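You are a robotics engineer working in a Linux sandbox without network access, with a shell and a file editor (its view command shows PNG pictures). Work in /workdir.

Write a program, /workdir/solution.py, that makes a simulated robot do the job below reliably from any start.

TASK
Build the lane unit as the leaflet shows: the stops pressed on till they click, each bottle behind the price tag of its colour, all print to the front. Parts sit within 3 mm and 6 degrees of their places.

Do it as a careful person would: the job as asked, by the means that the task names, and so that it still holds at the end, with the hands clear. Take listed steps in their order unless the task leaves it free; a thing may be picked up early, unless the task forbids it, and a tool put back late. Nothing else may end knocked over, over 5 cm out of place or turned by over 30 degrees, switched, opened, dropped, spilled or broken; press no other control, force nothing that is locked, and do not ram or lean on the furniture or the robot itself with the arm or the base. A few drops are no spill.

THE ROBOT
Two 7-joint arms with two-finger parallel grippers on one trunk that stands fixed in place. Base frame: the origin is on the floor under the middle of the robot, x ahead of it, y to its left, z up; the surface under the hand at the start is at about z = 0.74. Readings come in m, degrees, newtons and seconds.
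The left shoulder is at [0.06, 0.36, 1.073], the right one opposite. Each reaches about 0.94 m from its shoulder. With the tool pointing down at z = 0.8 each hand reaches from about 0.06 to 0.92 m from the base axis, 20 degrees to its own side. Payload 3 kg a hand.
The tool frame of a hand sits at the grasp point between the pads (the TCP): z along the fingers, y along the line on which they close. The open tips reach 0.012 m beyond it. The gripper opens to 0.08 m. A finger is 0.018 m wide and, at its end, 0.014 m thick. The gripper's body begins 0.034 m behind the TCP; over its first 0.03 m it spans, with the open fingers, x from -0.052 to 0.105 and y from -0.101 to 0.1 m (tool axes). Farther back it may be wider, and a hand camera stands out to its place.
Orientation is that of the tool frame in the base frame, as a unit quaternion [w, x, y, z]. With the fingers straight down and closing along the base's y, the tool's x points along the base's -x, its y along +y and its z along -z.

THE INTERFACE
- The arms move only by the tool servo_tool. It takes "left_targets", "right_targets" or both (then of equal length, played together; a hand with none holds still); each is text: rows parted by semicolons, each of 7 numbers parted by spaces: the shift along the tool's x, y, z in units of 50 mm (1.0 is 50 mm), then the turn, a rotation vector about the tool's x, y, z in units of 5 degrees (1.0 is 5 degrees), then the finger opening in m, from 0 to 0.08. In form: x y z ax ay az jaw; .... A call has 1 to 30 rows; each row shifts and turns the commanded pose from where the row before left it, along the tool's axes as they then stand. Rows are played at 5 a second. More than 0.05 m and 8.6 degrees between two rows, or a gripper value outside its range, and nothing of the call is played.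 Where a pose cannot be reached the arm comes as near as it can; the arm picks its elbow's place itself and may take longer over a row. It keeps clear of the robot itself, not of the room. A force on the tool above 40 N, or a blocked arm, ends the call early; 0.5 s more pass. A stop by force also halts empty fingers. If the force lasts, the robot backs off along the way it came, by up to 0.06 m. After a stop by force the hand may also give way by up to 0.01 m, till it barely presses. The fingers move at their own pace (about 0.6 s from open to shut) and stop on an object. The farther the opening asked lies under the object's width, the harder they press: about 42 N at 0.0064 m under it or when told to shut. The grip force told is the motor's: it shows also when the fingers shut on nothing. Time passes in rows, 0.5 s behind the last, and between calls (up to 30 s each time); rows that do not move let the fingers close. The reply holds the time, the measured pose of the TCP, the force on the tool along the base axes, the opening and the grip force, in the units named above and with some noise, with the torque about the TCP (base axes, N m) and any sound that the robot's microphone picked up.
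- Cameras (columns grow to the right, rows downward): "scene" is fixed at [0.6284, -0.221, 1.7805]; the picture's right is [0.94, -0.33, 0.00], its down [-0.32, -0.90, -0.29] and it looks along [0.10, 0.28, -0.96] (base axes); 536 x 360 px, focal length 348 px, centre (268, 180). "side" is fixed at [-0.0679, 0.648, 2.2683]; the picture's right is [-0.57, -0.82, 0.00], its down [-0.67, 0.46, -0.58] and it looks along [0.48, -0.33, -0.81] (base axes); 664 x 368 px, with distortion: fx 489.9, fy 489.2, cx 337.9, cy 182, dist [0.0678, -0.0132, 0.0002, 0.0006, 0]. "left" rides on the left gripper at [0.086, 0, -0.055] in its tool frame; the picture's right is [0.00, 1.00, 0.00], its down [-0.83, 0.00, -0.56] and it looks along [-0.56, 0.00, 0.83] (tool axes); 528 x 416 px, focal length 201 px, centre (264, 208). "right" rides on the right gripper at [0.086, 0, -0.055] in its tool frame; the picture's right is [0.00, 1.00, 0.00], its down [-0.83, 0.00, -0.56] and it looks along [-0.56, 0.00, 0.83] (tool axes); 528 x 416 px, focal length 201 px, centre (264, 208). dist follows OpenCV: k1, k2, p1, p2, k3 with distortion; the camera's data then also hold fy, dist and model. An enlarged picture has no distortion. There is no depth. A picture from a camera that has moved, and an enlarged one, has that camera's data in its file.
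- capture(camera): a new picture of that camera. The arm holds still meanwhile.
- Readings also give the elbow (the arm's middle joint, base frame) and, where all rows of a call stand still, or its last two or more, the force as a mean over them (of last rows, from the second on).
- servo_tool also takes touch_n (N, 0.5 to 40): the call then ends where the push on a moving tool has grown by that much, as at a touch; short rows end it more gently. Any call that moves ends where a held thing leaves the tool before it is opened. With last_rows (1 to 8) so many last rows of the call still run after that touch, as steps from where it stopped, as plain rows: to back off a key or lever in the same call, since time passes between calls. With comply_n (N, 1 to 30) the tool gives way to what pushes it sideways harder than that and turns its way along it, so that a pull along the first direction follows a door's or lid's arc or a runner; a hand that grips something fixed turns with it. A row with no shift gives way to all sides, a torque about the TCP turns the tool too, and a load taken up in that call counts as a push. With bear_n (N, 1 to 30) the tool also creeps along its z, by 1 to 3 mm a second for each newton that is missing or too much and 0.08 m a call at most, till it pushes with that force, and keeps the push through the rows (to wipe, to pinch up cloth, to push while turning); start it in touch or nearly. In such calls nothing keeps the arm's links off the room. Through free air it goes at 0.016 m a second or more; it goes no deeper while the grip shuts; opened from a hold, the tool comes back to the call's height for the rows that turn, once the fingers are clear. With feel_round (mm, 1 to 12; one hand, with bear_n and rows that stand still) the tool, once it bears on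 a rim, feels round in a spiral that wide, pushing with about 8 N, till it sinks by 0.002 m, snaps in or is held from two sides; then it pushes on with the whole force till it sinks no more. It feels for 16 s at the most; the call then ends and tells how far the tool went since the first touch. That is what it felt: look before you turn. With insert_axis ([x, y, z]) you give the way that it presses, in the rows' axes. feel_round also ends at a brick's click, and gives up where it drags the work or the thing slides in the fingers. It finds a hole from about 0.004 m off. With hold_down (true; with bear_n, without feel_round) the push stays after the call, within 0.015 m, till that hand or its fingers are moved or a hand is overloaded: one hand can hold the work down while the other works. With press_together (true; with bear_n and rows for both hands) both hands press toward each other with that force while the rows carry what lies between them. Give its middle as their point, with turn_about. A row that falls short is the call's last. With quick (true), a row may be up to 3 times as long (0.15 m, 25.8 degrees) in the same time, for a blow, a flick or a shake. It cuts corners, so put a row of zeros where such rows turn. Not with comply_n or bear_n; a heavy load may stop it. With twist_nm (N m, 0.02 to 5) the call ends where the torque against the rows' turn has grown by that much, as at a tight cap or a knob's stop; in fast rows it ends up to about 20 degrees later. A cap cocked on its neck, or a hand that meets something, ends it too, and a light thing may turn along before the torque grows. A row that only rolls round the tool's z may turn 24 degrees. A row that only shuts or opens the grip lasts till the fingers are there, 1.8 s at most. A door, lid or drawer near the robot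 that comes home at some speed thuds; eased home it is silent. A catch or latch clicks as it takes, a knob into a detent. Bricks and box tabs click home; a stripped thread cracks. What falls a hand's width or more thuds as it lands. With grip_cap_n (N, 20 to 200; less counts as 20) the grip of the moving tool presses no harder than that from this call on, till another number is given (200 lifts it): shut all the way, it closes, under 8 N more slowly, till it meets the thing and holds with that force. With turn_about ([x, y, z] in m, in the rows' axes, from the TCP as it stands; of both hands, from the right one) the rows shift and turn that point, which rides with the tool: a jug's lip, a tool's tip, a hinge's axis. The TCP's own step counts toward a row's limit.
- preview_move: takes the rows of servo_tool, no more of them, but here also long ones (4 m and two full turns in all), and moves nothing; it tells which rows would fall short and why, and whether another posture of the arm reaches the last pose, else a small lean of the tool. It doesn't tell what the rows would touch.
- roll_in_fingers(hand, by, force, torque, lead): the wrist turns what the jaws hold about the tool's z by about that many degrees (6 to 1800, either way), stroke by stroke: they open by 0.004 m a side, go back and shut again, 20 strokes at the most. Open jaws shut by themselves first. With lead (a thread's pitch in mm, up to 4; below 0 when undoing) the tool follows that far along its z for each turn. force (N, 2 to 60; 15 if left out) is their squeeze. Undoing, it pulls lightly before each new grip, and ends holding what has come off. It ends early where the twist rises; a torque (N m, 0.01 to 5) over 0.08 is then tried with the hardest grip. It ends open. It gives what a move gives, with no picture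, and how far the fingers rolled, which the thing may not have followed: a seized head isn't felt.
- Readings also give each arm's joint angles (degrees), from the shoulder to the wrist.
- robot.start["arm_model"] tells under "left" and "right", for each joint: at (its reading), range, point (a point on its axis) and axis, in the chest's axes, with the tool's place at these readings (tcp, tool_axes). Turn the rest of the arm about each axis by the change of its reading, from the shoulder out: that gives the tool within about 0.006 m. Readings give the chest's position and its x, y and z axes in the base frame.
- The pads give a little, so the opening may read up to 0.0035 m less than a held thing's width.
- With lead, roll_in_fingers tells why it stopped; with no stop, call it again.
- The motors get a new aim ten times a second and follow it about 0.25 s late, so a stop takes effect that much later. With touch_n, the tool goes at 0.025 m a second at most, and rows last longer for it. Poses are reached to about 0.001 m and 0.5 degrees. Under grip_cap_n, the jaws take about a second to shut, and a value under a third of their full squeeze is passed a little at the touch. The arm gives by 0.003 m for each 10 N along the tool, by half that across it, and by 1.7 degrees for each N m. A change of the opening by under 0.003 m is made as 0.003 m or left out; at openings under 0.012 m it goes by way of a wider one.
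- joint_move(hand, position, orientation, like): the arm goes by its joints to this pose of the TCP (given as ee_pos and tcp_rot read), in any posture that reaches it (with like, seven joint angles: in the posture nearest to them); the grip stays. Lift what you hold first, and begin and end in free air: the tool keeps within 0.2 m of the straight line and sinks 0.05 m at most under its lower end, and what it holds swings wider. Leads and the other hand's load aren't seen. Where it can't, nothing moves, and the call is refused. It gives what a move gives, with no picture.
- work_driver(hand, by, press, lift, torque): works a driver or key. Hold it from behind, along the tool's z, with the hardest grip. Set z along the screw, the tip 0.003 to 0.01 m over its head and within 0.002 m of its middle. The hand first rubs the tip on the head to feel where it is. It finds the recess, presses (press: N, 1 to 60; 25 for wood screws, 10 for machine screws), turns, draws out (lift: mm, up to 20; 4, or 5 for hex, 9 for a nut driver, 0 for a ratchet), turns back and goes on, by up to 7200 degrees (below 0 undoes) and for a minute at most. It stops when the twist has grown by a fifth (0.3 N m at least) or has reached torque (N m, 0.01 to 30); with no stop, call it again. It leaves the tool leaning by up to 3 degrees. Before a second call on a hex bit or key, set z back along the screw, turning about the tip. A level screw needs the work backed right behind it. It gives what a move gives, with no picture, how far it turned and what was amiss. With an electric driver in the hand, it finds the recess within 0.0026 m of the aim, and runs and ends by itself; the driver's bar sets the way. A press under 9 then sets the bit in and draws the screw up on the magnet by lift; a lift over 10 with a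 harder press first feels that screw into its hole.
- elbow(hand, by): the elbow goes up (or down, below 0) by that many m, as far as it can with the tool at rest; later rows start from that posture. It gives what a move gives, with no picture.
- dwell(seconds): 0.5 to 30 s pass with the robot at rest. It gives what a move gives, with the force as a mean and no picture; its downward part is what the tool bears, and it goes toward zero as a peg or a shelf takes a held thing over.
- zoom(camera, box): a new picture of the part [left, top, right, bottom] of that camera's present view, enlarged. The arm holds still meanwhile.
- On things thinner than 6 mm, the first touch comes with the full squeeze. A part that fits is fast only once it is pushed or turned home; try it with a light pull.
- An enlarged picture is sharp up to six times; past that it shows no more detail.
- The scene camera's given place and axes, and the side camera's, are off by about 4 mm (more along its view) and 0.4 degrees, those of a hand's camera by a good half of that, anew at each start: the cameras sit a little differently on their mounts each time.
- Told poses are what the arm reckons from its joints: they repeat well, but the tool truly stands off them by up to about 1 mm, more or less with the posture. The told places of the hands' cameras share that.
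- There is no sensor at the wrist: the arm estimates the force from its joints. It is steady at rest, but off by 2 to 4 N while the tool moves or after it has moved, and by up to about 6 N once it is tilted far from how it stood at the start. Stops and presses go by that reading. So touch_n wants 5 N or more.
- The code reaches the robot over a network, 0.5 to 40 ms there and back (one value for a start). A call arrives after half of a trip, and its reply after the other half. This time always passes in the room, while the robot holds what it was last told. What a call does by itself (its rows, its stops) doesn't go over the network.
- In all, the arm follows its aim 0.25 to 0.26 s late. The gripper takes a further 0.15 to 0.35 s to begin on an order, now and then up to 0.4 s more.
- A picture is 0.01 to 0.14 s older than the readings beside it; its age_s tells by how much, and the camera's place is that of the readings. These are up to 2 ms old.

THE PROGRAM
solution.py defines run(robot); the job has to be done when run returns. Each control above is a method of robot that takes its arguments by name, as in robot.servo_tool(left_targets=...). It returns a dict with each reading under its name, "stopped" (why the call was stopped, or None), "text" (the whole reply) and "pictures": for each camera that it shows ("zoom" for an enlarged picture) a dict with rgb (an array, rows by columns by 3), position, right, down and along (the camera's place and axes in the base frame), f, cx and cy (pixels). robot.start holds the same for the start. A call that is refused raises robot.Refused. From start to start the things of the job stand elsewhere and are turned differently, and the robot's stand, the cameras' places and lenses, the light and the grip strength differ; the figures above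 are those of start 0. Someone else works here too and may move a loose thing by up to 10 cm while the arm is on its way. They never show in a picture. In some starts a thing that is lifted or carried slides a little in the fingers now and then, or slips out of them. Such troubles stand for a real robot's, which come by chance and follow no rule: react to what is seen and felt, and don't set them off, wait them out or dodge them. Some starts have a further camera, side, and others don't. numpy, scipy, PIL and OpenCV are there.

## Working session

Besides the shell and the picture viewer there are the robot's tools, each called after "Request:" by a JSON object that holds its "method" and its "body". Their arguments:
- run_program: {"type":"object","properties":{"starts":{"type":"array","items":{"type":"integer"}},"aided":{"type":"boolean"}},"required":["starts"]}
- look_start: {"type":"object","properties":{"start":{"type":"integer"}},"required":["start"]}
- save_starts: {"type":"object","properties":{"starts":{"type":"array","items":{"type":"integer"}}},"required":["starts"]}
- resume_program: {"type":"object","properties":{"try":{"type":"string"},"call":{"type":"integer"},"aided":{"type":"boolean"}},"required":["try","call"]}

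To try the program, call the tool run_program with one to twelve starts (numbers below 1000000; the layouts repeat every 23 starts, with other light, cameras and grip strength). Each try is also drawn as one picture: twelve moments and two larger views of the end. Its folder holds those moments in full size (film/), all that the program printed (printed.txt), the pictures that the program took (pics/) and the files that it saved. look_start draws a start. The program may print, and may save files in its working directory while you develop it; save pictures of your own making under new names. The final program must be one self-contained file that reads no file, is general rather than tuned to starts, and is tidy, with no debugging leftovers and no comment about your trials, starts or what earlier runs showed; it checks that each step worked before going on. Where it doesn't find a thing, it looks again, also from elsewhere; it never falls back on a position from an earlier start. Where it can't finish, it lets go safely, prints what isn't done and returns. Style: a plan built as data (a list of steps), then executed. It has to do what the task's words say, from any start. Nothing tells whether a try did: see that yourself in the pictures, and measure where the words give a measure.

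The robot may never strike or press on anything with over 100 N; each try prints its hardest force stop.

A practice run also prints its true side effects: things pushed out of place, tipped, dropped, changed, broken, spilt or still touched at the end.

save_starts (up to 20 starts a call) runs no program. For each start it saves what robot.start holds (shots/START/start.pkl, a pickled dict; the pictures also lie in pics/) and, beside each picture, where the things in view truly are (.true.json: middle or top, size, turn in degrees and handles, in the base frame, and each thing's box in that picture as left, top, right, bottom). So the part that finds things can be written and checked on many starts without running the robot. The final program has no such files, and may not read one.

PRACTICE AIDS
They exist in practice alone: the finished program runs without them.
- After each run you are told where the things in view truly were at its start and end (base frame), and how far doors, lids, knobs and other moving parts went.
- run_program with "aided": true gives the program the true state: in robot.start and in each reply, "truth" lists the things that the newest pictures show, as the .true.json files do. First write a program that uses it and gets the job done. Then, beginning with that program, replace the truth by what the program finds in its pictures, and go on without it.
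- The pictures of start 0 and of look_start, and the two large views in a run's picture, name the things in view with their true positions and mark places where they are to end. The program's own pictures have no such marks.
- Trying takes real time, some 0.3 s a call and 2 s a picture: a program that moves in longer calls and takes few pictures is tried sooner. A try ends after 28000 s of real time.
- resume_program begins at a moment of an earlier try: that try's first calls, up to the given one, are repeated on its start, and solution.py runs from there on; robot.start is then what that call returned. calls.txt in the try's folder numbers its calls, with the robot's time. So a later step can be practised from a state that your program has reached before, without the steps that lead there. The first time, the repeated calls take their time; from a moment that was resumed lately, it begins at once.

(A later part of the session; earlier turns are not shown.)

View /tmp/ends042.png

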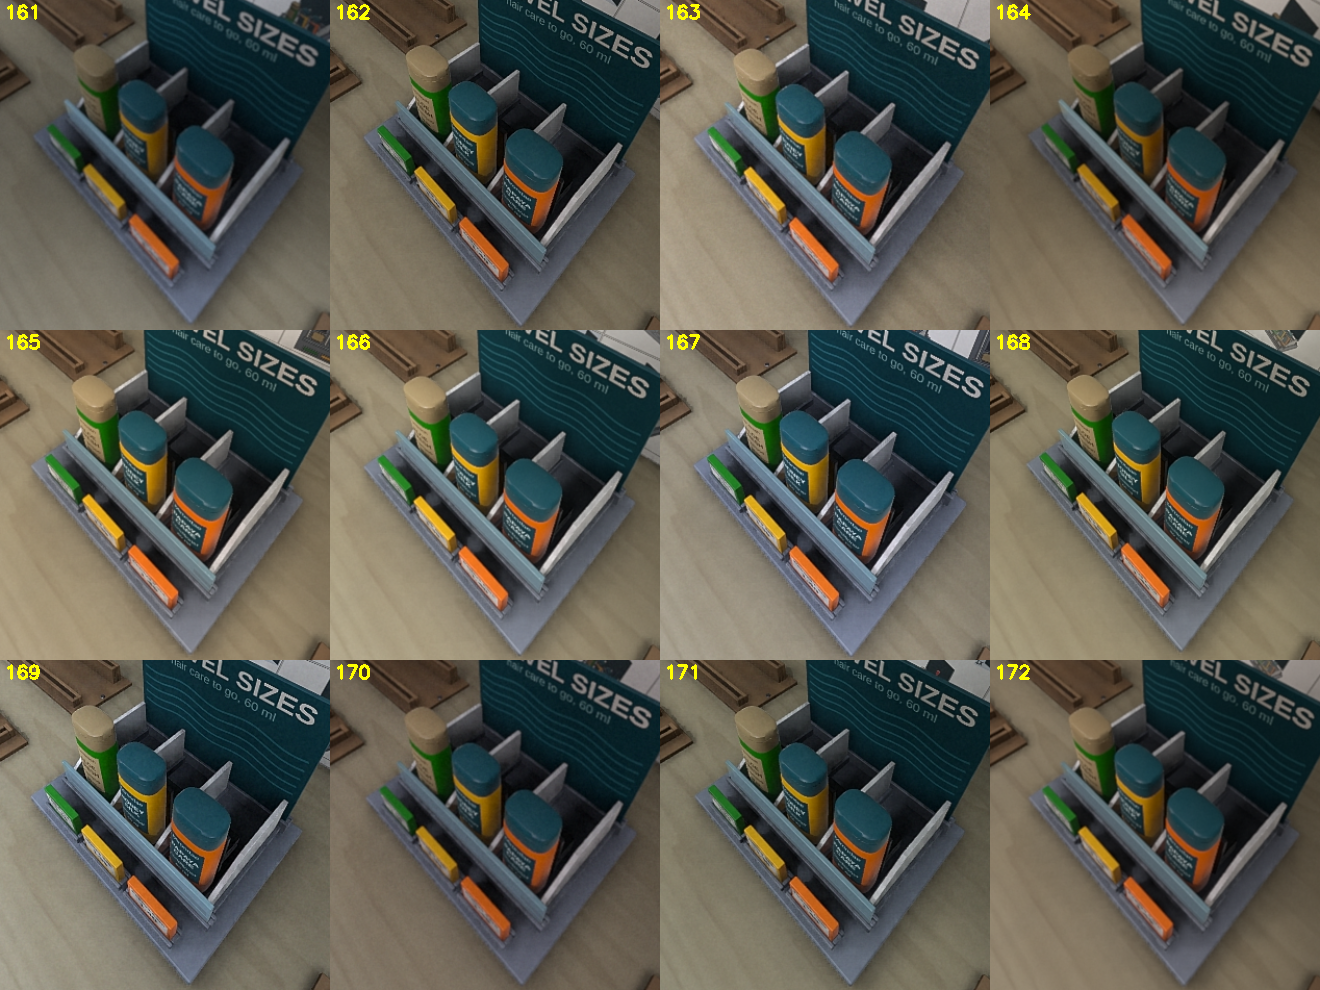

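Request:
{"method": "run_program", "body": {"starts": [173,174,175,176,177,178,179,180,181,182,183,190]}}

```text
start 173: the program ran to its end; ended at 944 s after 652 calls; force stops 0; side effects: none; picture: runs/043_start173/film.png
truly, at the start (base frame, m): lane divider middle [0.665, 0.337, 0.77], turned -90.0 degrees; lane divider middle [0.665, 0.292, 0.77], turned -90.0 degrees; lane divider middle [0.665, 0.247, 0.77], turned -90.0 degrees; lane divider middle [0.665, 0.202, 0.77], turned -90.0 degrees; front fence middle [0.802, 0.28, 0.764], turned -90.0 degrees; back board middle [0.868, 0.28, 0.821], turned -90.0 degrees; price tag middle [0.745, -0.36, 0.763], turned -90.0 degrees; small shampoo bottle middle [0.843, -0.3, 0.791], turned -97.0 degrees; price tag middle [0.745, -0.21, 0.763], turned -90.0 degrees; small conditioner bottle middle [0.93, -0.38, 0.791], turned -120.0 degrees; price tag middle [0.745, -0.285, 0.763], turned -90.0 degrees; small conditioner bottle middle [0.859, -0.187, 0.791], turned 82.0 degrees; lane stop middle [0.667, -0.178, 0.77], turned -57.0 degrees; lane stop middle [0.65, -0.251, 0.77], turned -84.0 degrees; lane stop middle [0.64, -0.345, 0.755], turned -146.0 degrees; lane unit base middle [0.765, 0.0, 0.755], turned -90.0 degrees
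truly, at the end (base frame, m): lane divider middle [0.778, 0.084, 0.778], turned -90.0 degrees; lane divider middle [0.777, -0.084, 0.778], turned -90.0 degrees; lane divider middle [0.778, -0.029, 0.778], turned -90.0 degrees; lane divider middle [0.778, 0.028, 0.778], turned -91.0 degrees; front fence middle [0.724, -0.001, 0.772], turned -90.0 degrees; back board middle [0.832, -0.001, 0.829], turned -90.0 degrees; price tag middle [0.698, 0.055, 0.771], turned -90.0 degrees; small shampoo bottle middle [0.743, 0.055, 0.805], turned -90.0 degrees; price tag middle [0.697, 0.0, 0.771], turned -90.0 degrees; small conditioner bottle middle [0.745, -0.001, 0.805], turned -91.0 degrees; price tag middle [0.697, -0.056, 0.771], turned -90.0 degrees; small conditioner bottle middle [0.744, -0.054, 0.805], turned -91.0 degrees; lane stop middle [0.773, 0.0, 0.784], turned -91.0 degrees; lane stop middle [0.773, -0.056, 0.784], turned -91.0 degrees; lane stop middle [0.773, 0.056, 0.784], turned -91.0 degrees
orange tag: the part slipped out of the fingers
The lane unit is built.

start 174: the program ran to its end; ended at 828 s after 613 calls; force stops 0; side effects: none; picture: runs/043_start174/film.png
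truly, at the start (base frame, m): lane divider middle [0.665, 0.387, 0.77], turned -90.0 degrees; lane divider middle [0.665, 0.342, 0.77], turned -90.0 degrees; lane divider middle [0.665, 0.297, 0.77], turned -90.0 degrees; lane divider middle [0.665, 0.252, 0.77], turned -90.0 degrees; front fence middle [0.802, 0.33, 0.764], turned -90.0 degrees; back board middle [0.868, 0.33, 0.821], turned -90.0 degrees; price tag middle [0.745, -0.31, 0.763], turned -90.0 degrees; small shampoo bottle middle [0.935, -0.203, 0.791], turned -65.0 degrees; price tag middle [0.745, -0.16, 0.763], turned -90.0 degrees; small conditioner bottle middle [0.808, -0.306, 0.791], turned -132.0 degrees; price tag middle [0.745, -0.235, 0.763], turned -90.0 degrees; small conditioner bottle middle [0.832, -0.106, 0.791], turned -115.0 degrees; lane stop middle [0.603, -0.083, 0.755], turned -43.0 degrees; lane stop middle [0.629, -0.211, 0.77], turned -100.0 degrees; lane stop middle [0.634, -0.313, 0.755], turned -170.0 degrees; lane unit base middle [0.765, 0.05, 0.755], turned -90.0 degrees
truly, at the end (base frame, m): lane divider middle [0.778, 0.078, 0.778], turned -90.0 degrees; lane divider middle [0.778, 0.134, 0.778], turned -90.0 degrees; lane divider middle [0.778, -0.034, 0.778], turned -90.0 degrees; lane divider middle [0.778, 0.022, 0.778], turned -90.0 degrees; front fence middle [0.724, 0.05, 0.772], turned -90.0 degrees; back board middle [0.832, 0.05, 0.829], turned -90.0 degrees; price tag middle [0.698, 0.106, 0.771], turned -90.0 degrees; small shampoo bottle middle [0.743, 0.106, 0.805], turned -90.0 degrees; price tag middle [0.698, 0.05, 0.771], turned -91.0 degrees; small conditioner bottle middle [0.744, 0.05, 0.805], turned -90.0 degrees; price tag middle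 [0.698, -0.006, 0.771], turned -90.0 degrees; small conditioner bottle middle [0.744, -0.006, 0.805], turned -90.0 degrees; lane stop middle [0.774, 0.106, 0.784], turned -90.0 degrees; lane stop middle [0.774, -0.006, 0.784], turned -90.0 degrees; lane stop middle [0.774, 0.05, 0.784], turned -91.0 degrees
The lane unit is built.

start 175: the program ran to its end; ended at 1136 s after 776 calls; force stops 0; side effects: none; picture: runs/043_start175/film.png
truly, at the start (base frame, m): lane divider middle [0.665, 0.387, 0.77], turned -90.0 degrees; lane divider middle [0.665, 0.342, 0.77], turned -90.0 degrees; lane divider middle [0.665, 0.297, 0.77], turned -90.0 degrees; lane divider middle [0.665, 0.252, 0.77], turned -90.0 degrees; front fence middle [0.802, 0.33, 0.764], turned -90.0 degrees; back board middle [0.868, 0.33, 0.821], turned -90.0 degrees; price tag middle [0.745, -0.31, 0.763], turned -90.0 degrees; small shampoo bottle middle [0.941, -0.152, 0.791], turned 48.0 degrees; price tag middle [0.745, -0.16, 0.763], turned -90.0 degrees; small conditioner bottle middle [0.844, -0.234, 0.791], turned -118.0 degrees; price tag middle [0.745, -0.235, 0.763], turned -90.0 degrees; small conditioner bottle middle [0.793, -0.211, 0.791], turned -87.0 degrees; lane stop middle [0.592, -0.116, 0.77], turned -52.0 degrees; lane stop middle [0.69, -0.128, 0.77], turned -88.0 degrees; lane stop middle [0.599, -0.237, 0.77], turned -91.0 degrees; lane unit base middle [0.765, 0.05, 0.755], turned -90.0 degrees
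truly, at the end (base frame, m): lane divider middle [0.777, 0.076, 0.778], turned -90.0 degrees; lane divider middle [0.777, 0.132, 0.778], turned -90.0 degrees; lane divider middle [0.776, -0.036, 0.778], turned -90.0 degrees; lane divider middle [0.776, 0.021, 0.778], turned -90.0 degrees; front fence middle [0.722, 0.049, 0.772], turned -90.0 degrees; back board middle [0.83, 0.048, 0.829], turned -91.0 degrees; price tag middle [0.697, 0.105, 0.771], turned -90.0 degrees; small shampoo bottle middle [0.744, 0.105, 0.805], turned -91.0 degrees; price tag middle [0.696, 0.05, 0.771], turned -91.0 degrees; small conditioner bottle middle [0.742, 0.05, 0.805], turned -92.0 degrees; price tag middle [0.696, -0.007, 0.771], turned -90.0 degrees; small conditioner bottle middle [0.742, -0.007, 0.805], turned -91.0 degrees; lane stop middle [0.771, -0.007, 0.784], turned -91.0 degrees; lane stop middle [0.772, 0.105, 0.784], turned -90.0 degrees; lane stop middle [0.772, 0.049, 0.784], turned -91.0 degrees
green bottle: the part slipped out of the fingers
The lane unit is built.

start 176: the program ran to its end; ended at 1241 s after 859 calls; force stops 0; side effects: none; picture: runs/043_start176/film.png
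truly, at the start (base frame, m): lane divider middle [0.665, 0.337, 0.77], turned -90.0 degrees; lane divider middle [0.665, 0.292, 0.77], turned -90.0 degrees; lane divider middle [0.665, 0.247, 0.77], turned -90.0 degrees; lane divider middle [0.665, 0.202, 0.77], turned -90.0 degrees; front fence middle [0.802, 0.28, 0.764], turned -90.0 degrees; back board middle [0.868, 0.28, 0.821], turned -90.0 degrees; price tag middle [0.745, -0.36, 0.763], turned -90.0 degrees; small shampoo bottle middle [0.931, -0.266, 0.791], turned -69.0 degrees; price tag middle [0.745, -0.21, 0.763], turned -90.0 degrees; small conditioner bottle middle [0.955, -0.354, 0.791], turned -52.0 degrees; price tag middle [0.745, -0.285, 0.763], turned -90.0 degrees; small conditioner bottle middle [0.814, -0.226, 0.791], turned -85.0 degrees; lane stop middle [0.616, -0.161, 0.77], turned -94.0 degrees; lane stop middle [0.679, -0.225, 0.77], turned -63.0 degrees; lane stop middle [0.598, -0.241, 0.755], turned -148.0 degrees; lane unit base middle [0.765, 0.0, 0.755], turned -90.0 degrees
truly, at the end (base frame, m): lane divider middle [0.772, 0.074, 0.778], turned -109.0 degrees; lane divider middle [0.719, -0.085, 0.778], turned -109.0 degrees; lane divider middle [0.755, 0.02, 0.778], turned -108.0 degrees; lane divider middle [0.737, -0.032, 0.778], turned -109.0 degrees; front fence middle [0.694, 0.011, 0.772], turned -109.0 degrees; back board middle [0.797, -0.023, 0.829], turned -108.0 degrees; price tag middle [0.687, 0.073, 0.771], turned -108.0 degrees; small shampoo bottle middle [0.731, 0.059, 0.805], turned -108.0 degrees; price tag middle [0.669, 0.02, 0.771], turned -109.0 degrees; small conditioner bottle middle [0.715, 0.005, 0.805], turned -109.0 degrees; price tag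 middle [0.652, -0.033, 0.771], turned -109.0 degrees; small conditioner bottle middle [0.695, -0.047, 0.805], turned -109.0 degrees; lane stop middle [0.741, -0.005, 0.784], turned -109.0 degrees; lane stop middle [0.723, -0.058, 0.784], turned -109.0 degrees; lane stop middle [0.759, 0.049, 0.784], turned -108.0 degrees
left stop: the part slipped out of the fingers
right divider: the part slipped out of the fingers
The lane unit is built.

start 177: the program ran to its end; ended at 769 s after 544 calls; force stops 0; side effects: none; picture: runs/043_start177/film.png
truly, at the start (base frame, m): lane divider middle [0.665, 0.387, 0.77], turned -90.0 degrees; lane divider middle [0.665, 0.342, 0.77], turned -90.0 degrees; lane divider middle [0.665, 0.297, 0.77], turned -90.0 degrees; lane divider middle [0.665, 0.252, 0.77], turned -90.0 degrees; front fence middle [0.802, 0.33, 0.764], turned -90.0 degrees; back board middle [0.868, 0.33, 0.821], turned -90.0 degrees; price tag middle [0.745, -0.31, 0.763], turned -90.0 degrees; small shampoo bottle middle [0.84, -0.219, 0.791], turned -110.0 degrees; price tag middle [0.745, -0.16, 0.763], turned -90.0 degrees; small conditioner bottle middle [0.865, -0.286, 0.791], turned -114.0 degrees; price tag middle [0.745, -0.235, 0.763], turned -90.0 degrees; small conditioner bottle middle [0.83, -0.093, 0.791], turned -82.0 degrees; lane stop middle [0.651, -0.12, 0.755], turned -69.0 degrees; lane stop middle [0.608, -0.19, 0.77], turned -93.0 degrees; lane stop middle [0.646, -0.337, 0.755], turned 118.0 degrees; lane unit base middle [0.765, 0.05, 0.755], turned -90.0 degrees
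truly, at the end (base frame, m): lane divider middle [0.778, 0.078, 0.778], turned -90.0 degrees; lane divider middle [0.778, 0.134, 0.778], turned -90.0 degrees; lane divider middle [0.778, -0.034, 0.778], turned -90.0 degrees; lane divider middle [0.778, 0.022, 0.778], turned -90.0 degrees; front fence middle [0.724, 0.049, 0.772], turned -90.0 degrees; back board middle [0.833, 0.049, 0.829], turned -90.0 degrees; price tag middle [0.698, 0.105, 0.771], turned -90.0 degrees; small shampoo bottle middle [0.744, 0.105, 0.805], turned -90.0 degrees; price tag middle [0.698, 0.05, 0.771], turned -90.0 degrees; small conditioner bottle middle [0.744, 0.05, 0.805], turned -90.0 degrees; price tag middle [0.698, -0.007, 0.771], turned -90.0 degrees; small conditioner bottle middle [0.744, -0.006, 0.805], turned -90.0 degrees; lane stop middle [0.774, 0.106, 0.784], turned -89.0 degrees; lane stop middle [0.774, -0.006, 0.784], turned -90.0 degrees; lane stop middle [0.774, 0.05, 0.784], turned -91.0 degrees
The lane unit is built.

start 178: the program ran to its end; ended at 782 s after 568 calls; force stops 0; side effects: none; picture: runs/043_start178/film.png
truly, at the start (base frame, m): lane divider middle [0.665, 0.437, 0.77], turned -90.0 degrees; lane divider middle [0.665, 0.392, 0.77], turned -90.0 degrees; lane divider middle [0.665, 0.347, 0.77], turned -90.0 degrees; lane divider middle [0.665, 0.302, 0.77], turned -90.0 degrees; front fence middle [0.802, 0.38, 0.764], turned -90.0 degrees; back board middle [0.868, 0.38, 0.821], turned -90.0 degrees; price tag middle [0.745, -0.26, 0.763], turned -90.0 degrees; small shampoo bottle middle [0.923, -0.149, 0.791], turned -60.0 degrees; price tag middle [0.745, -0.11, 0.763], turned -90.0 degrees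; small conditioner bottle middle [0.848, -0.307, 0.791], turned -78.0 degrees; price tag middle [0.745, -0.185, 0.763], turned -90.0 degrees; small conditioner bottle middle [0.816, -0.134, 0.791], turned 18.0 degrees; lane stop middle [0.587, 0.008, 0.77], turned -107.0 degrees; lane stop middle [0.679, -0.07, 0.77], turned -126.0 degrees; lane stop middle [0.619, -0.206, 0.77], turned -91.0 degrees; lane unit base middle [0.765, 0.1, 0.755], turned -90.0 degrees
truly, at the end (base frame, m): lane divider middle [0.777, 0.016, 0.778], turned -89.0 degrees; lane divider middle [0.777, 0.127, 0.778], turned -89.0 degrees; lane divider middle [0.776, 0.183, 0.778], turned -89.0 degrees; lane divider middle [0.777, 0.072, 0.778], turned -89.0 degrees; front fence middle [0.722, 0.099, 0.772], turned -90.0 degrees; back board middle [0.831, 0.1, 0.829], turned -89.0 degrees; price tag middle [0.696, 0.154, 0.771], turned -90.0 degrees; small shampoo bottle middle [0.742, 0.156, 0.805], turned -91.0 degrees; price tag middle [0.696, 0.099, 0.771], turned -89.0 degrees; small conditioner bottle middle [0.742, 0.1, 0.805], turned -90.0 degrees; price tag middle [0.697, 0.042, 0.771], turned -89.0 degrees; small conditioner bottle middle [0.743, 0.043, 0.805], turned -92.0 degrees; lane stop middle [0.772, 0.155, 0.784], turned -90.0 degrees; lane stop middle [0.773, 0.043, 0.784], turned -90.0 degrees; lane stop middle [0.772, 0.099, 0.784], turned -89.0 degrees
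The lane unit is built.

start 179: the program ran to its end; ended at 989 s after 694 calls; force stops 0; side effects: none; picture: runs/043_start179/film.png
truly, at the start (base frame, m): lane divider middle [0.665, 0.437, 0.77], turned -90.0 degrees; lane divider middle [0.665, 0.392, 0.77], turned -90.0 degrees; lane divider middle [0.665, 0.347, 0.77], turned -90.0 degrees; lane divider middle [0.665, 0.302, 0.77], turned -90.0 degrees; front fence middle [0.802, 0.38, 0.764], turned -90.0 degrees; back board middle [0.868, 0.38, 0.821], turned -90.0 degrees; price tag middle [0.745, -0.26, 0.763], turned -90.0 degrees; small shampoo bottle middle [0.812, -0.171, 0.791], turned -80.0 degrees; price tag middle [0.745, -0.11, 0.763], turned -90.0 degrees; small conditioner bottle middle [0.838, -0.291, 0.791], turned 5.0 degrees; price tag middle [0.745, -0.185, 0.763], turned -90.0 degrees; small conditioner bottle middle [0.828, -0.081, 0.791], turned -95.0 degrees; lane stop middle [0.684, -0.06, 0.77], turned -78.0 degrees; lane stop middle [0.694, -0.197, 0.77], turned -93.0 degrees; lane stop middle [0.616, -0.264, 0.755], turned -70.0 degrees; lane unit base middle [0.765, 0.1, 0.755], turned -90.0 degrees
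truly, at the end (base frame, m): lane divider middle [0.777, 0.016, 0.778], turned -90.0 degrees; lane divider middle [0.778, 0.128, 0.778], turned -91.0 degrees; lane divider middle [0.778, 0.183, 0.778], turned -90.0 degrees; lane divider middle [0.777, 0.072, 0.778], turned -90.0 degrees; front fence middle [0.723, 0.1, 0.772], turned -90.0 degrees; back board middle [0.831, 0.1, 0.829], turned -90.0 degrees; price tag middle [0.698, 0.156, 0.771], turned -90.0 degrees; small shampoo bottle middle [0.743, 0.156, 0.805], turned -90.0 degrees; price tag middle [0.698, 0.1, 0.771], turned -91.0 degrees; small conditioner bottle middle [0.743, 0.099, 0.805], turned -89.0 degrees; price tag middle [0.697, 0.044, 0.771], turned -90.0 degrees; small conditioner bottle middle [0.743, 0.045, 0.805], turned -90.0 degrees; lane stop middle [0.773, 0.156, 0.784], turned -90.0 degrees; lane stop middle [0.773, 0.044, 0.784], turned -91.0 degrees; lane stop middle [0.773, 0.1, 0.784], turned -90.0 degrees
The lane unit is built.

start 180: the program ran to its end; ended at 779 s after 571 calls; force stops 0; side effects: none; picture: runs/043_start180/film.png
truly, at the start (base frame, m): lane divider middle [0.665, 0.437, 0.77], turned -90.0 degrees; lane divider middle [0.665, 0.392, 0.77], turned -90.0 degrees; lane divider middle [0.665, 0.347, 0.77], turned -90.0 degrees; lane divider middle [0.665, 0.302, 0.77], turned -90.0 degrees; front fence middle [0.802, 0.38, 0.764], turned -90.0 degrees; back board middle [0.868, 0.38, 0.821], turned -90.0 degrees; price tag middle [0.745, -0.26, 0.763], turned -90.0 degrees; small shampoo bottle middle [0.951, -0.171, 0.791], turned -96.0 degrees; price tag middle [0.745, -0.11, 0.763], turned -90.0 degrees; small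 conditioner bottle middle [0.828, -0.304, 0.791], turned -148.0 degrees; price tag middle [0.745, -0.185, 0.763], turned -90.0 degrees; small conditioner bottle middle [0.886, -0.137, 0.791], turned -66.0 degrees; lane stop middle [0.601, -0.009, 0.77], turned -74.0 degrees; lane stop middle [0.663, -0.157, 0.77], turned -104.0 degrees; lane stop middle [0.618, -0.28, 0.755], turned -35.0 degrees; lane unit base middle [0.765, 0.1, 0.755], turned -90.0 degrees
truly, at the end (base frame, m): lane divider middle [0.778, 0.016, 0.778], turned -90.0 degrees; lane divider middle [0.779, 0.128, 0.778], turned -90.0 degrees; lane divider middle [0.779, 0.184, 0.778], turned -90.0 degrees; lane divider middle [0.778, 0.072, 0.778], turned -90.0 degrees; front fence middle [0.724, 0.1, 0.772], turned -90.0 degrees; back board middle [0.832, 0.1, 0.829], turned -90.0 degrees; price tag middle [0.698, 0.156, 0.771], turned -90.0 degrees; small shampoo bottle middle [0.745, 0.156, 0.805], turned -90.0 degrees; price tag middle [0.698, 0.1, 0.771], turned -91.0 degrees; small conditioner bottle middle [0.744, 0.1, 0.805], turned -90.0 degrees; price tag middle [0.698, 0.044, 0.771], turned -90.0 degrees; small conditioner bottle middle [0.743, 0.045, 0.805], turned -91.0 degrees; lane stop middle [0.774, 0.156, 0.784], turned -89.0 degrees; lane stop middle [0.774, 0.044, 0.784], turned -90.0 degrees; lane stop middle [0.774, 0.1, 0.784], turned -90.0 degrees
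The lane unit is built.

start 181: the program ran to its end; ended at 805 s after 563 calls; force stops 0; side effects: none; picture: runs/043_start181/film.png
truly, at the start (base frame, m): lane divider middle [0.665, 0.438, 0.77], turned -90.0 degrees; lane divider middle [0.665, 0.393, 0.77], turned -90.0 degrees; lane divider middle [0.665, 0.347, 0.77], turned -90.0 degrees; lane divider middle [0.665, 0.302, 0.77], turned -90.0 degrees; front fence middle [0.802, 0.38, 0.764], turned -90.0 degrees; back board middle [0.868, 0.38, 0.821], turned -90.0 degrees; price tag middle [0.745, -0.26, 0.763], turned -90.0 degrees; small shampoo bottle middle [0.806, -0.19, 0.791], turned -82.0 degrees; price tag middle [0.745, -0.11, 0.763], turned -90.0 degrees; small conditioner bottle middle [0.849, -0.29, 0.791], turned -48.0 degrees; price tag middle [0.745, -0.185, 0.763], turned -90.0 degrees; small conditioner bottle middle [0.809, -0.111, 0.791], turned -89.0 degrees; lane stop middle [0.616, 0.017, 0.755], turned -124.0 degrees; lane stop middle [0.649, -0.165, 0.77], turned -116.0 degrees; lane stop middle [0.685, -0.309, 0.77], turned -83.0 degrees; lane unit base middle [0.765, 0.1, 0.755], turned -90.0 degrees
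truly, at the end (base frame, m): lane divider middle [0.778, 0.016, 0.778], turned -90.0 degrees; lane divider middle [0.778, 0.128, 0.778], turned -90.0 degrees; lane divider middle [0.778, 0.184, 0.778], turned -90.0 degrees; lane divider middle [0.778, 0.072, 0.778], turned -90.0 degrees; front fence middle [0.724, 0.1, 0.772], turned -90.0 degrees; back board middle [0.832, 0.1, 0.829], turned -90.0 degrees; price tag middle [0.698, 0.156, 0.771], turned -90.0 degrees; small shampoo bottle middle [0.745, 0.156, 0.805], turned -90.0 degrees; price tag middle [0.698, 0.1, 0.771], turned -90.0 degrees; small conditioner bottle middle [0.743, 0.1, 0.805], turned -90.0 degrees; price tag middle [0.698, 0.044, 0.771], turned -90.0 degrees; small conditioner bottle middle [0.744, 0.043, 0.805], turned -91.0 degrees; lane stop middle [0.774, 0.156, 0.784], turned -90.0 degrees; lane stop middle [0.774, 0.044, 0.784], turned -90.0 degrees; lane stop middle [0.774, 0.1, 0.784], turned -91.0 degrees
right divider: the part slipped out of the fingers
The lane unit is built.

start 182: the program ran to its end; ended at 745 s after 530 calls; force stops 0; side effects: none; picture: runs/043_start182/film.png
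truly, at the start (base frame, m): lane divider middle [0.665, 0.387, 0.77], turned -90.0 degrees; lane divider middle [0.665, 0.342, 0.77], turned -90.0 degrees; lane divider middle [0.665, 0.297, 0.77], turned -90.0 degrees; lane divider middle [0.665, 0.252, 0.77], turned -90.0 degrees; front fence middle [0.802, 0.33, 0.764], turned -90.0 degrees; back board middle [0.868, 0.33, 0.821], turned -90.0 degrees; price tag middle [0.745, -0.31, 0.763], turned -90.0 degrees; small shampoo bottle middle [0.843, -0.249, 0.791], turned -79.0 degrees; price tag middle [0.745, -0.16, 0.763], turned -90.0 degrees; small conditioner bottle middle [0.905, -0.261, 0.791], turned 161.0 degrees; price tag middle [0.745, -0.235, 0.763], turned -90.0 degrees; small conditioner bottle middle [0.824, -0.145, 0.791], turned 70.0 degrees; lane stop middle [0.658, -0.171, 0.77], turned -61.0 degrees; lane stop middle [0.675, -0.242, 0.77], turned -133.0 degrees; lane stop middle [0.606, -0.236, 0.77], turned -50.0 degrees; lane unit base middle [0.765, 0.05, 0.755], turned -90.0 degrees
truly, at the end (base frame, m): lane divider middle [0.778, 0.078, 0.778], turned -90.0 degrees; lane divider middle [0.778, 0.134, 0.778], turned -90.0 degrees; lane divider middle [0.778, -0.035, 0.778], turned -90.0 degrees; lane divider middle [0.778, 0.022, 0.778], turned -90.0 degrees; front fence middle [0.724, 0.05, 0.772], turned -90.0 degrees; back board middle [0.832, 0.05, 0.829], turned -90.0 degrees; price tag middle [0.698, 0.105, 0.771], turned -90.0 degrees; small shampoo bottle middle [0.744, 0.107, 0.805], turned -90.0 degrees; price tag middle [0.698, 0.05, 0.771], turned -90.0 degrees; small conditioner bottle middle [0.745, 0.049, 0.805], turned -90.0 degrees; price tag middle [0.698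, -0.006, 0.771], turned -90.0 degrees; small conditioner bottle middle [0.745, -0.005, 0.805], turned -92.0 degrees; lane stop middle [0.774, 0.106, 0.784], turned -90.0 degrees; lane stop middle [0.774, 0.05, 0.784], turned -90.0 degrees; lane stop middle [0.774, -0.006, 0.784], turned -90.0 degrees
The lane unit is built.

start 183: the program ran to its end; ended at 755 s after 527 calls; force stops 0; side effects: none; picture: runs/043_start183/film.png
truly, at the start (base frame, m): lane divider middle [0.665, 0.387, 0.77], turned -90.0 degrees; lane divider middle [0.665, 0.342, 0.77], turned -90.0 degrees; lane divider middle [0.665, 0.297, 0.77], turned -90.0 degrees; lane divider middle [0.665, 0.252, 0.77], turned -90.0 degrees; front fence middle [0.802, 0.33, 0.764], turned -90.0 degrees; back board middle [0.868, 0.33, 0.821], turned -90.0 degrees; price tag middle [0.745, -0.31, 0.763], turned -90.0 degrees; small shampoo bottle middle [0.81, -0.232, 0.791], turned -32.0 degrees; price tag middle [0.745, -0.16, 0.763], turned -90.0 degrees; small conditioner bottle middle [0.817, -0.312, 0.791], turned -86.0 degrees; price tag middle [0.745, -0.235, 0.763], turned -90.0 degrees; small conditioner bottle middle [0.797, -0.125, 0.791], turned -52.0 degrees; lane stop middle [0.636, -0.126, 0.77], turned -80.0 degrees; lane stop middle [0.624, -0.208, 0.77], turned -119.0 degrees; lane stop middle [0.677, -0.27, 0.77], turned -73.0 degrees; lane unit base middle [0.765, 0.05, 0.755], turned -90.0 degrees
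truly, at the end (base frame, m): lane divider middle [0.778, 0.078, 0.778], turned -90.0 degrees; lane divider middle [0.778, 0.134, 0.778], turned -90.0 degrees; lane divider middle [0.778, -0.034, 0.778], turned -90.0 degrees; lane divider middle [0.778, 0.022, 0.778], turned -90.0 degrees; front fence middle [0.724, 0.05, 0.772], turned -90.0 degrees; back board middle [0.832, 0.049, 0.829], turned -90.0 degrees; price tag middle [0.698, 0.105, 0.771], turned -90.0 degrees; small shampoo bottle middle [0.744, 0.106, 0.805], turned -90.0 degrees; price tag middle [0.698, 0.05, 0.771], turned -90.0 degrees; small conditioner bottle middle [0.743, 0.05, 0.805], turned -90.0 degrees; price tag middle [0.698, -0.006, 0.771], turned -90.0 degrees; small conditioner bottle middle [0.743, -0.006, 0.805], turned -91.0 degrees; lane stop middle [0.774, 0.106, 0.784], turned -90.0 degrees; lane stop middle [0.774, 0.05, 0.784], turned -91.0 degrees; lane stop middle [0.774, -0.006, 0.784], turned -91.0 degrees
orange tag: the part slipped out of the fingers
The lane unit is built.

start 190: the program ran to its end; ended at 859 s after 604 calls; force stops 0; side effects: none; picture: runs/043_start190/film.png
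truly, at the start (base frame, m): lane divider middle [0.665, 0.287, 0.77], turned -90.0 degrees; lane divider middle [0.665, 0.242, 0.77], turned -90.0 degrees; lane divider middle [0.665, 0.197, 0.77], turned -90.0 degrees; lane divider middle [0.665, 0.152, 0.77], turned -90.0 degrees; front fence middle [0.802, 0.23, 0.764], turned -90.0 degrees; back board middle [0.868, 0.23, 0.821], turned -90.0 degrees; price tag middle [0.745, -0.41, 0.763], turned -90.0 degrees; small shampoo bottle middle [0.955, -0.317, 0.791], turned -59.0 degrees; price tag middle [0.745, -0.26, 0.763], turned -90.0 degrees; small conditioner bottle middle [0.79, -0.467, 0.791], turned -123.0 degrees; price tag middle [0.745, -0.335, 0.763], turned -90.0 degrees; small conditioner bottle middle [0.946, -0.23, 0.791], turned -79.0 degrees; lane stop middle [0.631, -0.189, 0.755], turned 160.0 degrees; lane stop middle [0.609, -0.29, 0.77], turned -64.0 degrees; lane stop middle [0.655, -0.399, 0.77], turned -60.0 degrees; lane unit base middle [0.765, -0.05, 0.755], turned -90.0 degrees
truly, at the end (base frame, m): lane divider middle [0.778, -0.079, 0.778], turned -90.0 degrees; lane divider middle [0.777, 0.034, 0.778], turned -90.0 degrees; lane divider middle [0.778, -0.134, 0.778], turned -90.0 degrees; lane divider middle [0.778, -0.023, 0.778], turned -90.0 degrees; front fence middle [0.723, -0.051, 0.772], turned -90.0 degrees; back board middle [0.832, -0.05, 0.829], turned -90.0 degrees; price tag middle [0.697, 0.006, 0.771], turned -89.0 degrees; small shampoo bottle middle [0.744, 0.004, 0.805], turned -91.0 degrees; price tag middle [0.697, -0.051, 0.771], turned -90.0 degrees; small conditioner bottle middle [0.742, -0.051, 0.805], turned -90.0 degrees; price tag middle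 [0.698, -0.107, 0.771], turned -90.0 degrees; small conditioner bottle middle [0.743, -0.105, 0.805], turned -91.0 degrees; lane stop middle [0.773, -0.05, 0.784], turned -90.0 degrees; lane stop middle [0.773, -0.106, 0.784], turned -90.0 degrees; lane stop middle [0.773, 0.006, 0.784], turned -90.0 degrees
The lane unit is built.
```

```bash
cd /workdir && cmp solution.py dev/final_v2.py && echo same && ls runs | tail -3 && ls runs/043_start176/film && cat runs/043_start176/printed.txt && sed -n '1,3p;300,303p' runs/043_start176/calls.txt | cut -c1-220
```

```text
same
043_start182
043_start183
043_start190
00_0s.png
01_58s.png
02_93s.png
03_134s.png
04_216s.png
05_305s.png
06_420s.png
07_577s.png
08_797s.png
09_933s.png
10_1095s.png
11_1241s.png
left stop: the part slipped out of the fingers
right divider: the part slipped out of the fingers
The lane unit is built.
1 1.4 s servo_tool
2 2.1 s servo_tool
3 2.1 s zoom
300 452.9 s servo_tool
301 453.8 s preview_move
302 457.3 s servo_tool
303 459.0 s servo_tool
```

View /workdir/runs/043_start176/film.png

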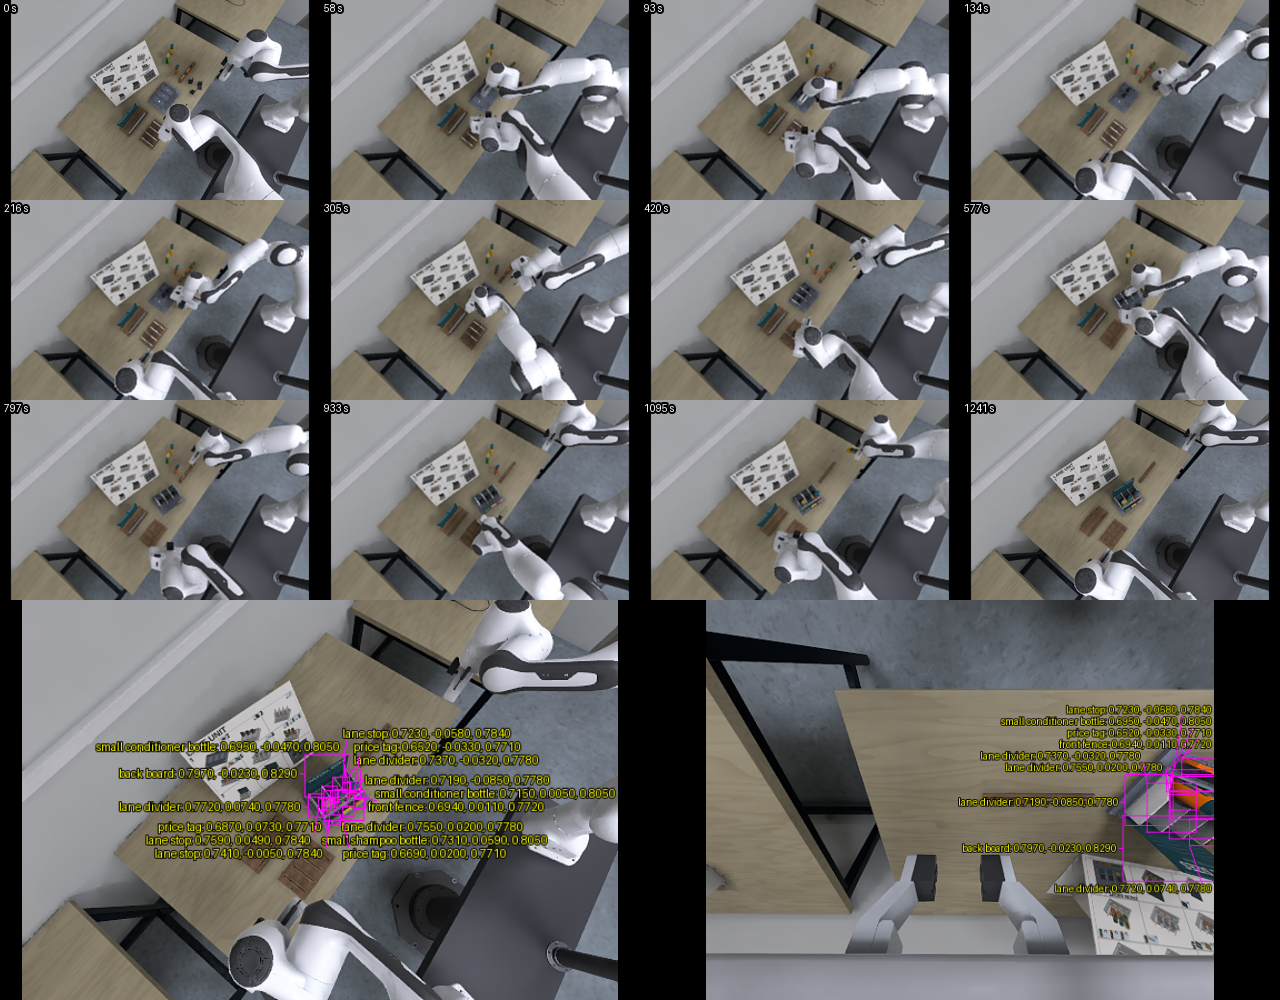

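```bash
cd /workdir && cat > /tmp/seq.py <<'E'
import sys,glob,cv2,json,numpy as np
d=sys.argv[1]; t0,t1=float(sys.argv[2]),float(sys.argv[3])
calls=[l.split() for l in open(d+'/calls.txt')]
shots=[(int(c[0]),float(c[1])) for c in calls if c[3] in('zoom','capture')]
fs=sorted(glob.glob(d+'/pics/*.png'),key=lambda s:int(s.split('/')[-1].split('_')[0]))
fs=[f for f in fs if not f.split('/')[-1].startswith('000')]
print(len(shots),len(fs))
ims=[]
for (n,t),f in zip(shots,fs):
    if t0<=t<=t1:
        im=cv2.imread(f)[::-1,::-1]
        im=np.ascontiguousarray(cv2.resize((255*(im/255)**.75).astype(np.uint8),(264,208),interpolation=cv2.INTER_AREA))
        cv2.putText(im,f"{n} {t:.0f}s p{f.split('/')[-1].split('_')[0]}",(4,14),0,.45,(0,255,255),1); ims.append(im)
print(len(ims))
while len(ims)%6: ims.append(0*ims[0])
cv2.imwrite('/tmp/seq.png',np.vstack([np.hstack(ims[i:i+6]) for i in range(0,len(ims),6)]))
E
python3 /tmp/seq.py runs/043_start176 415 760
```

```text
144 144
43
```

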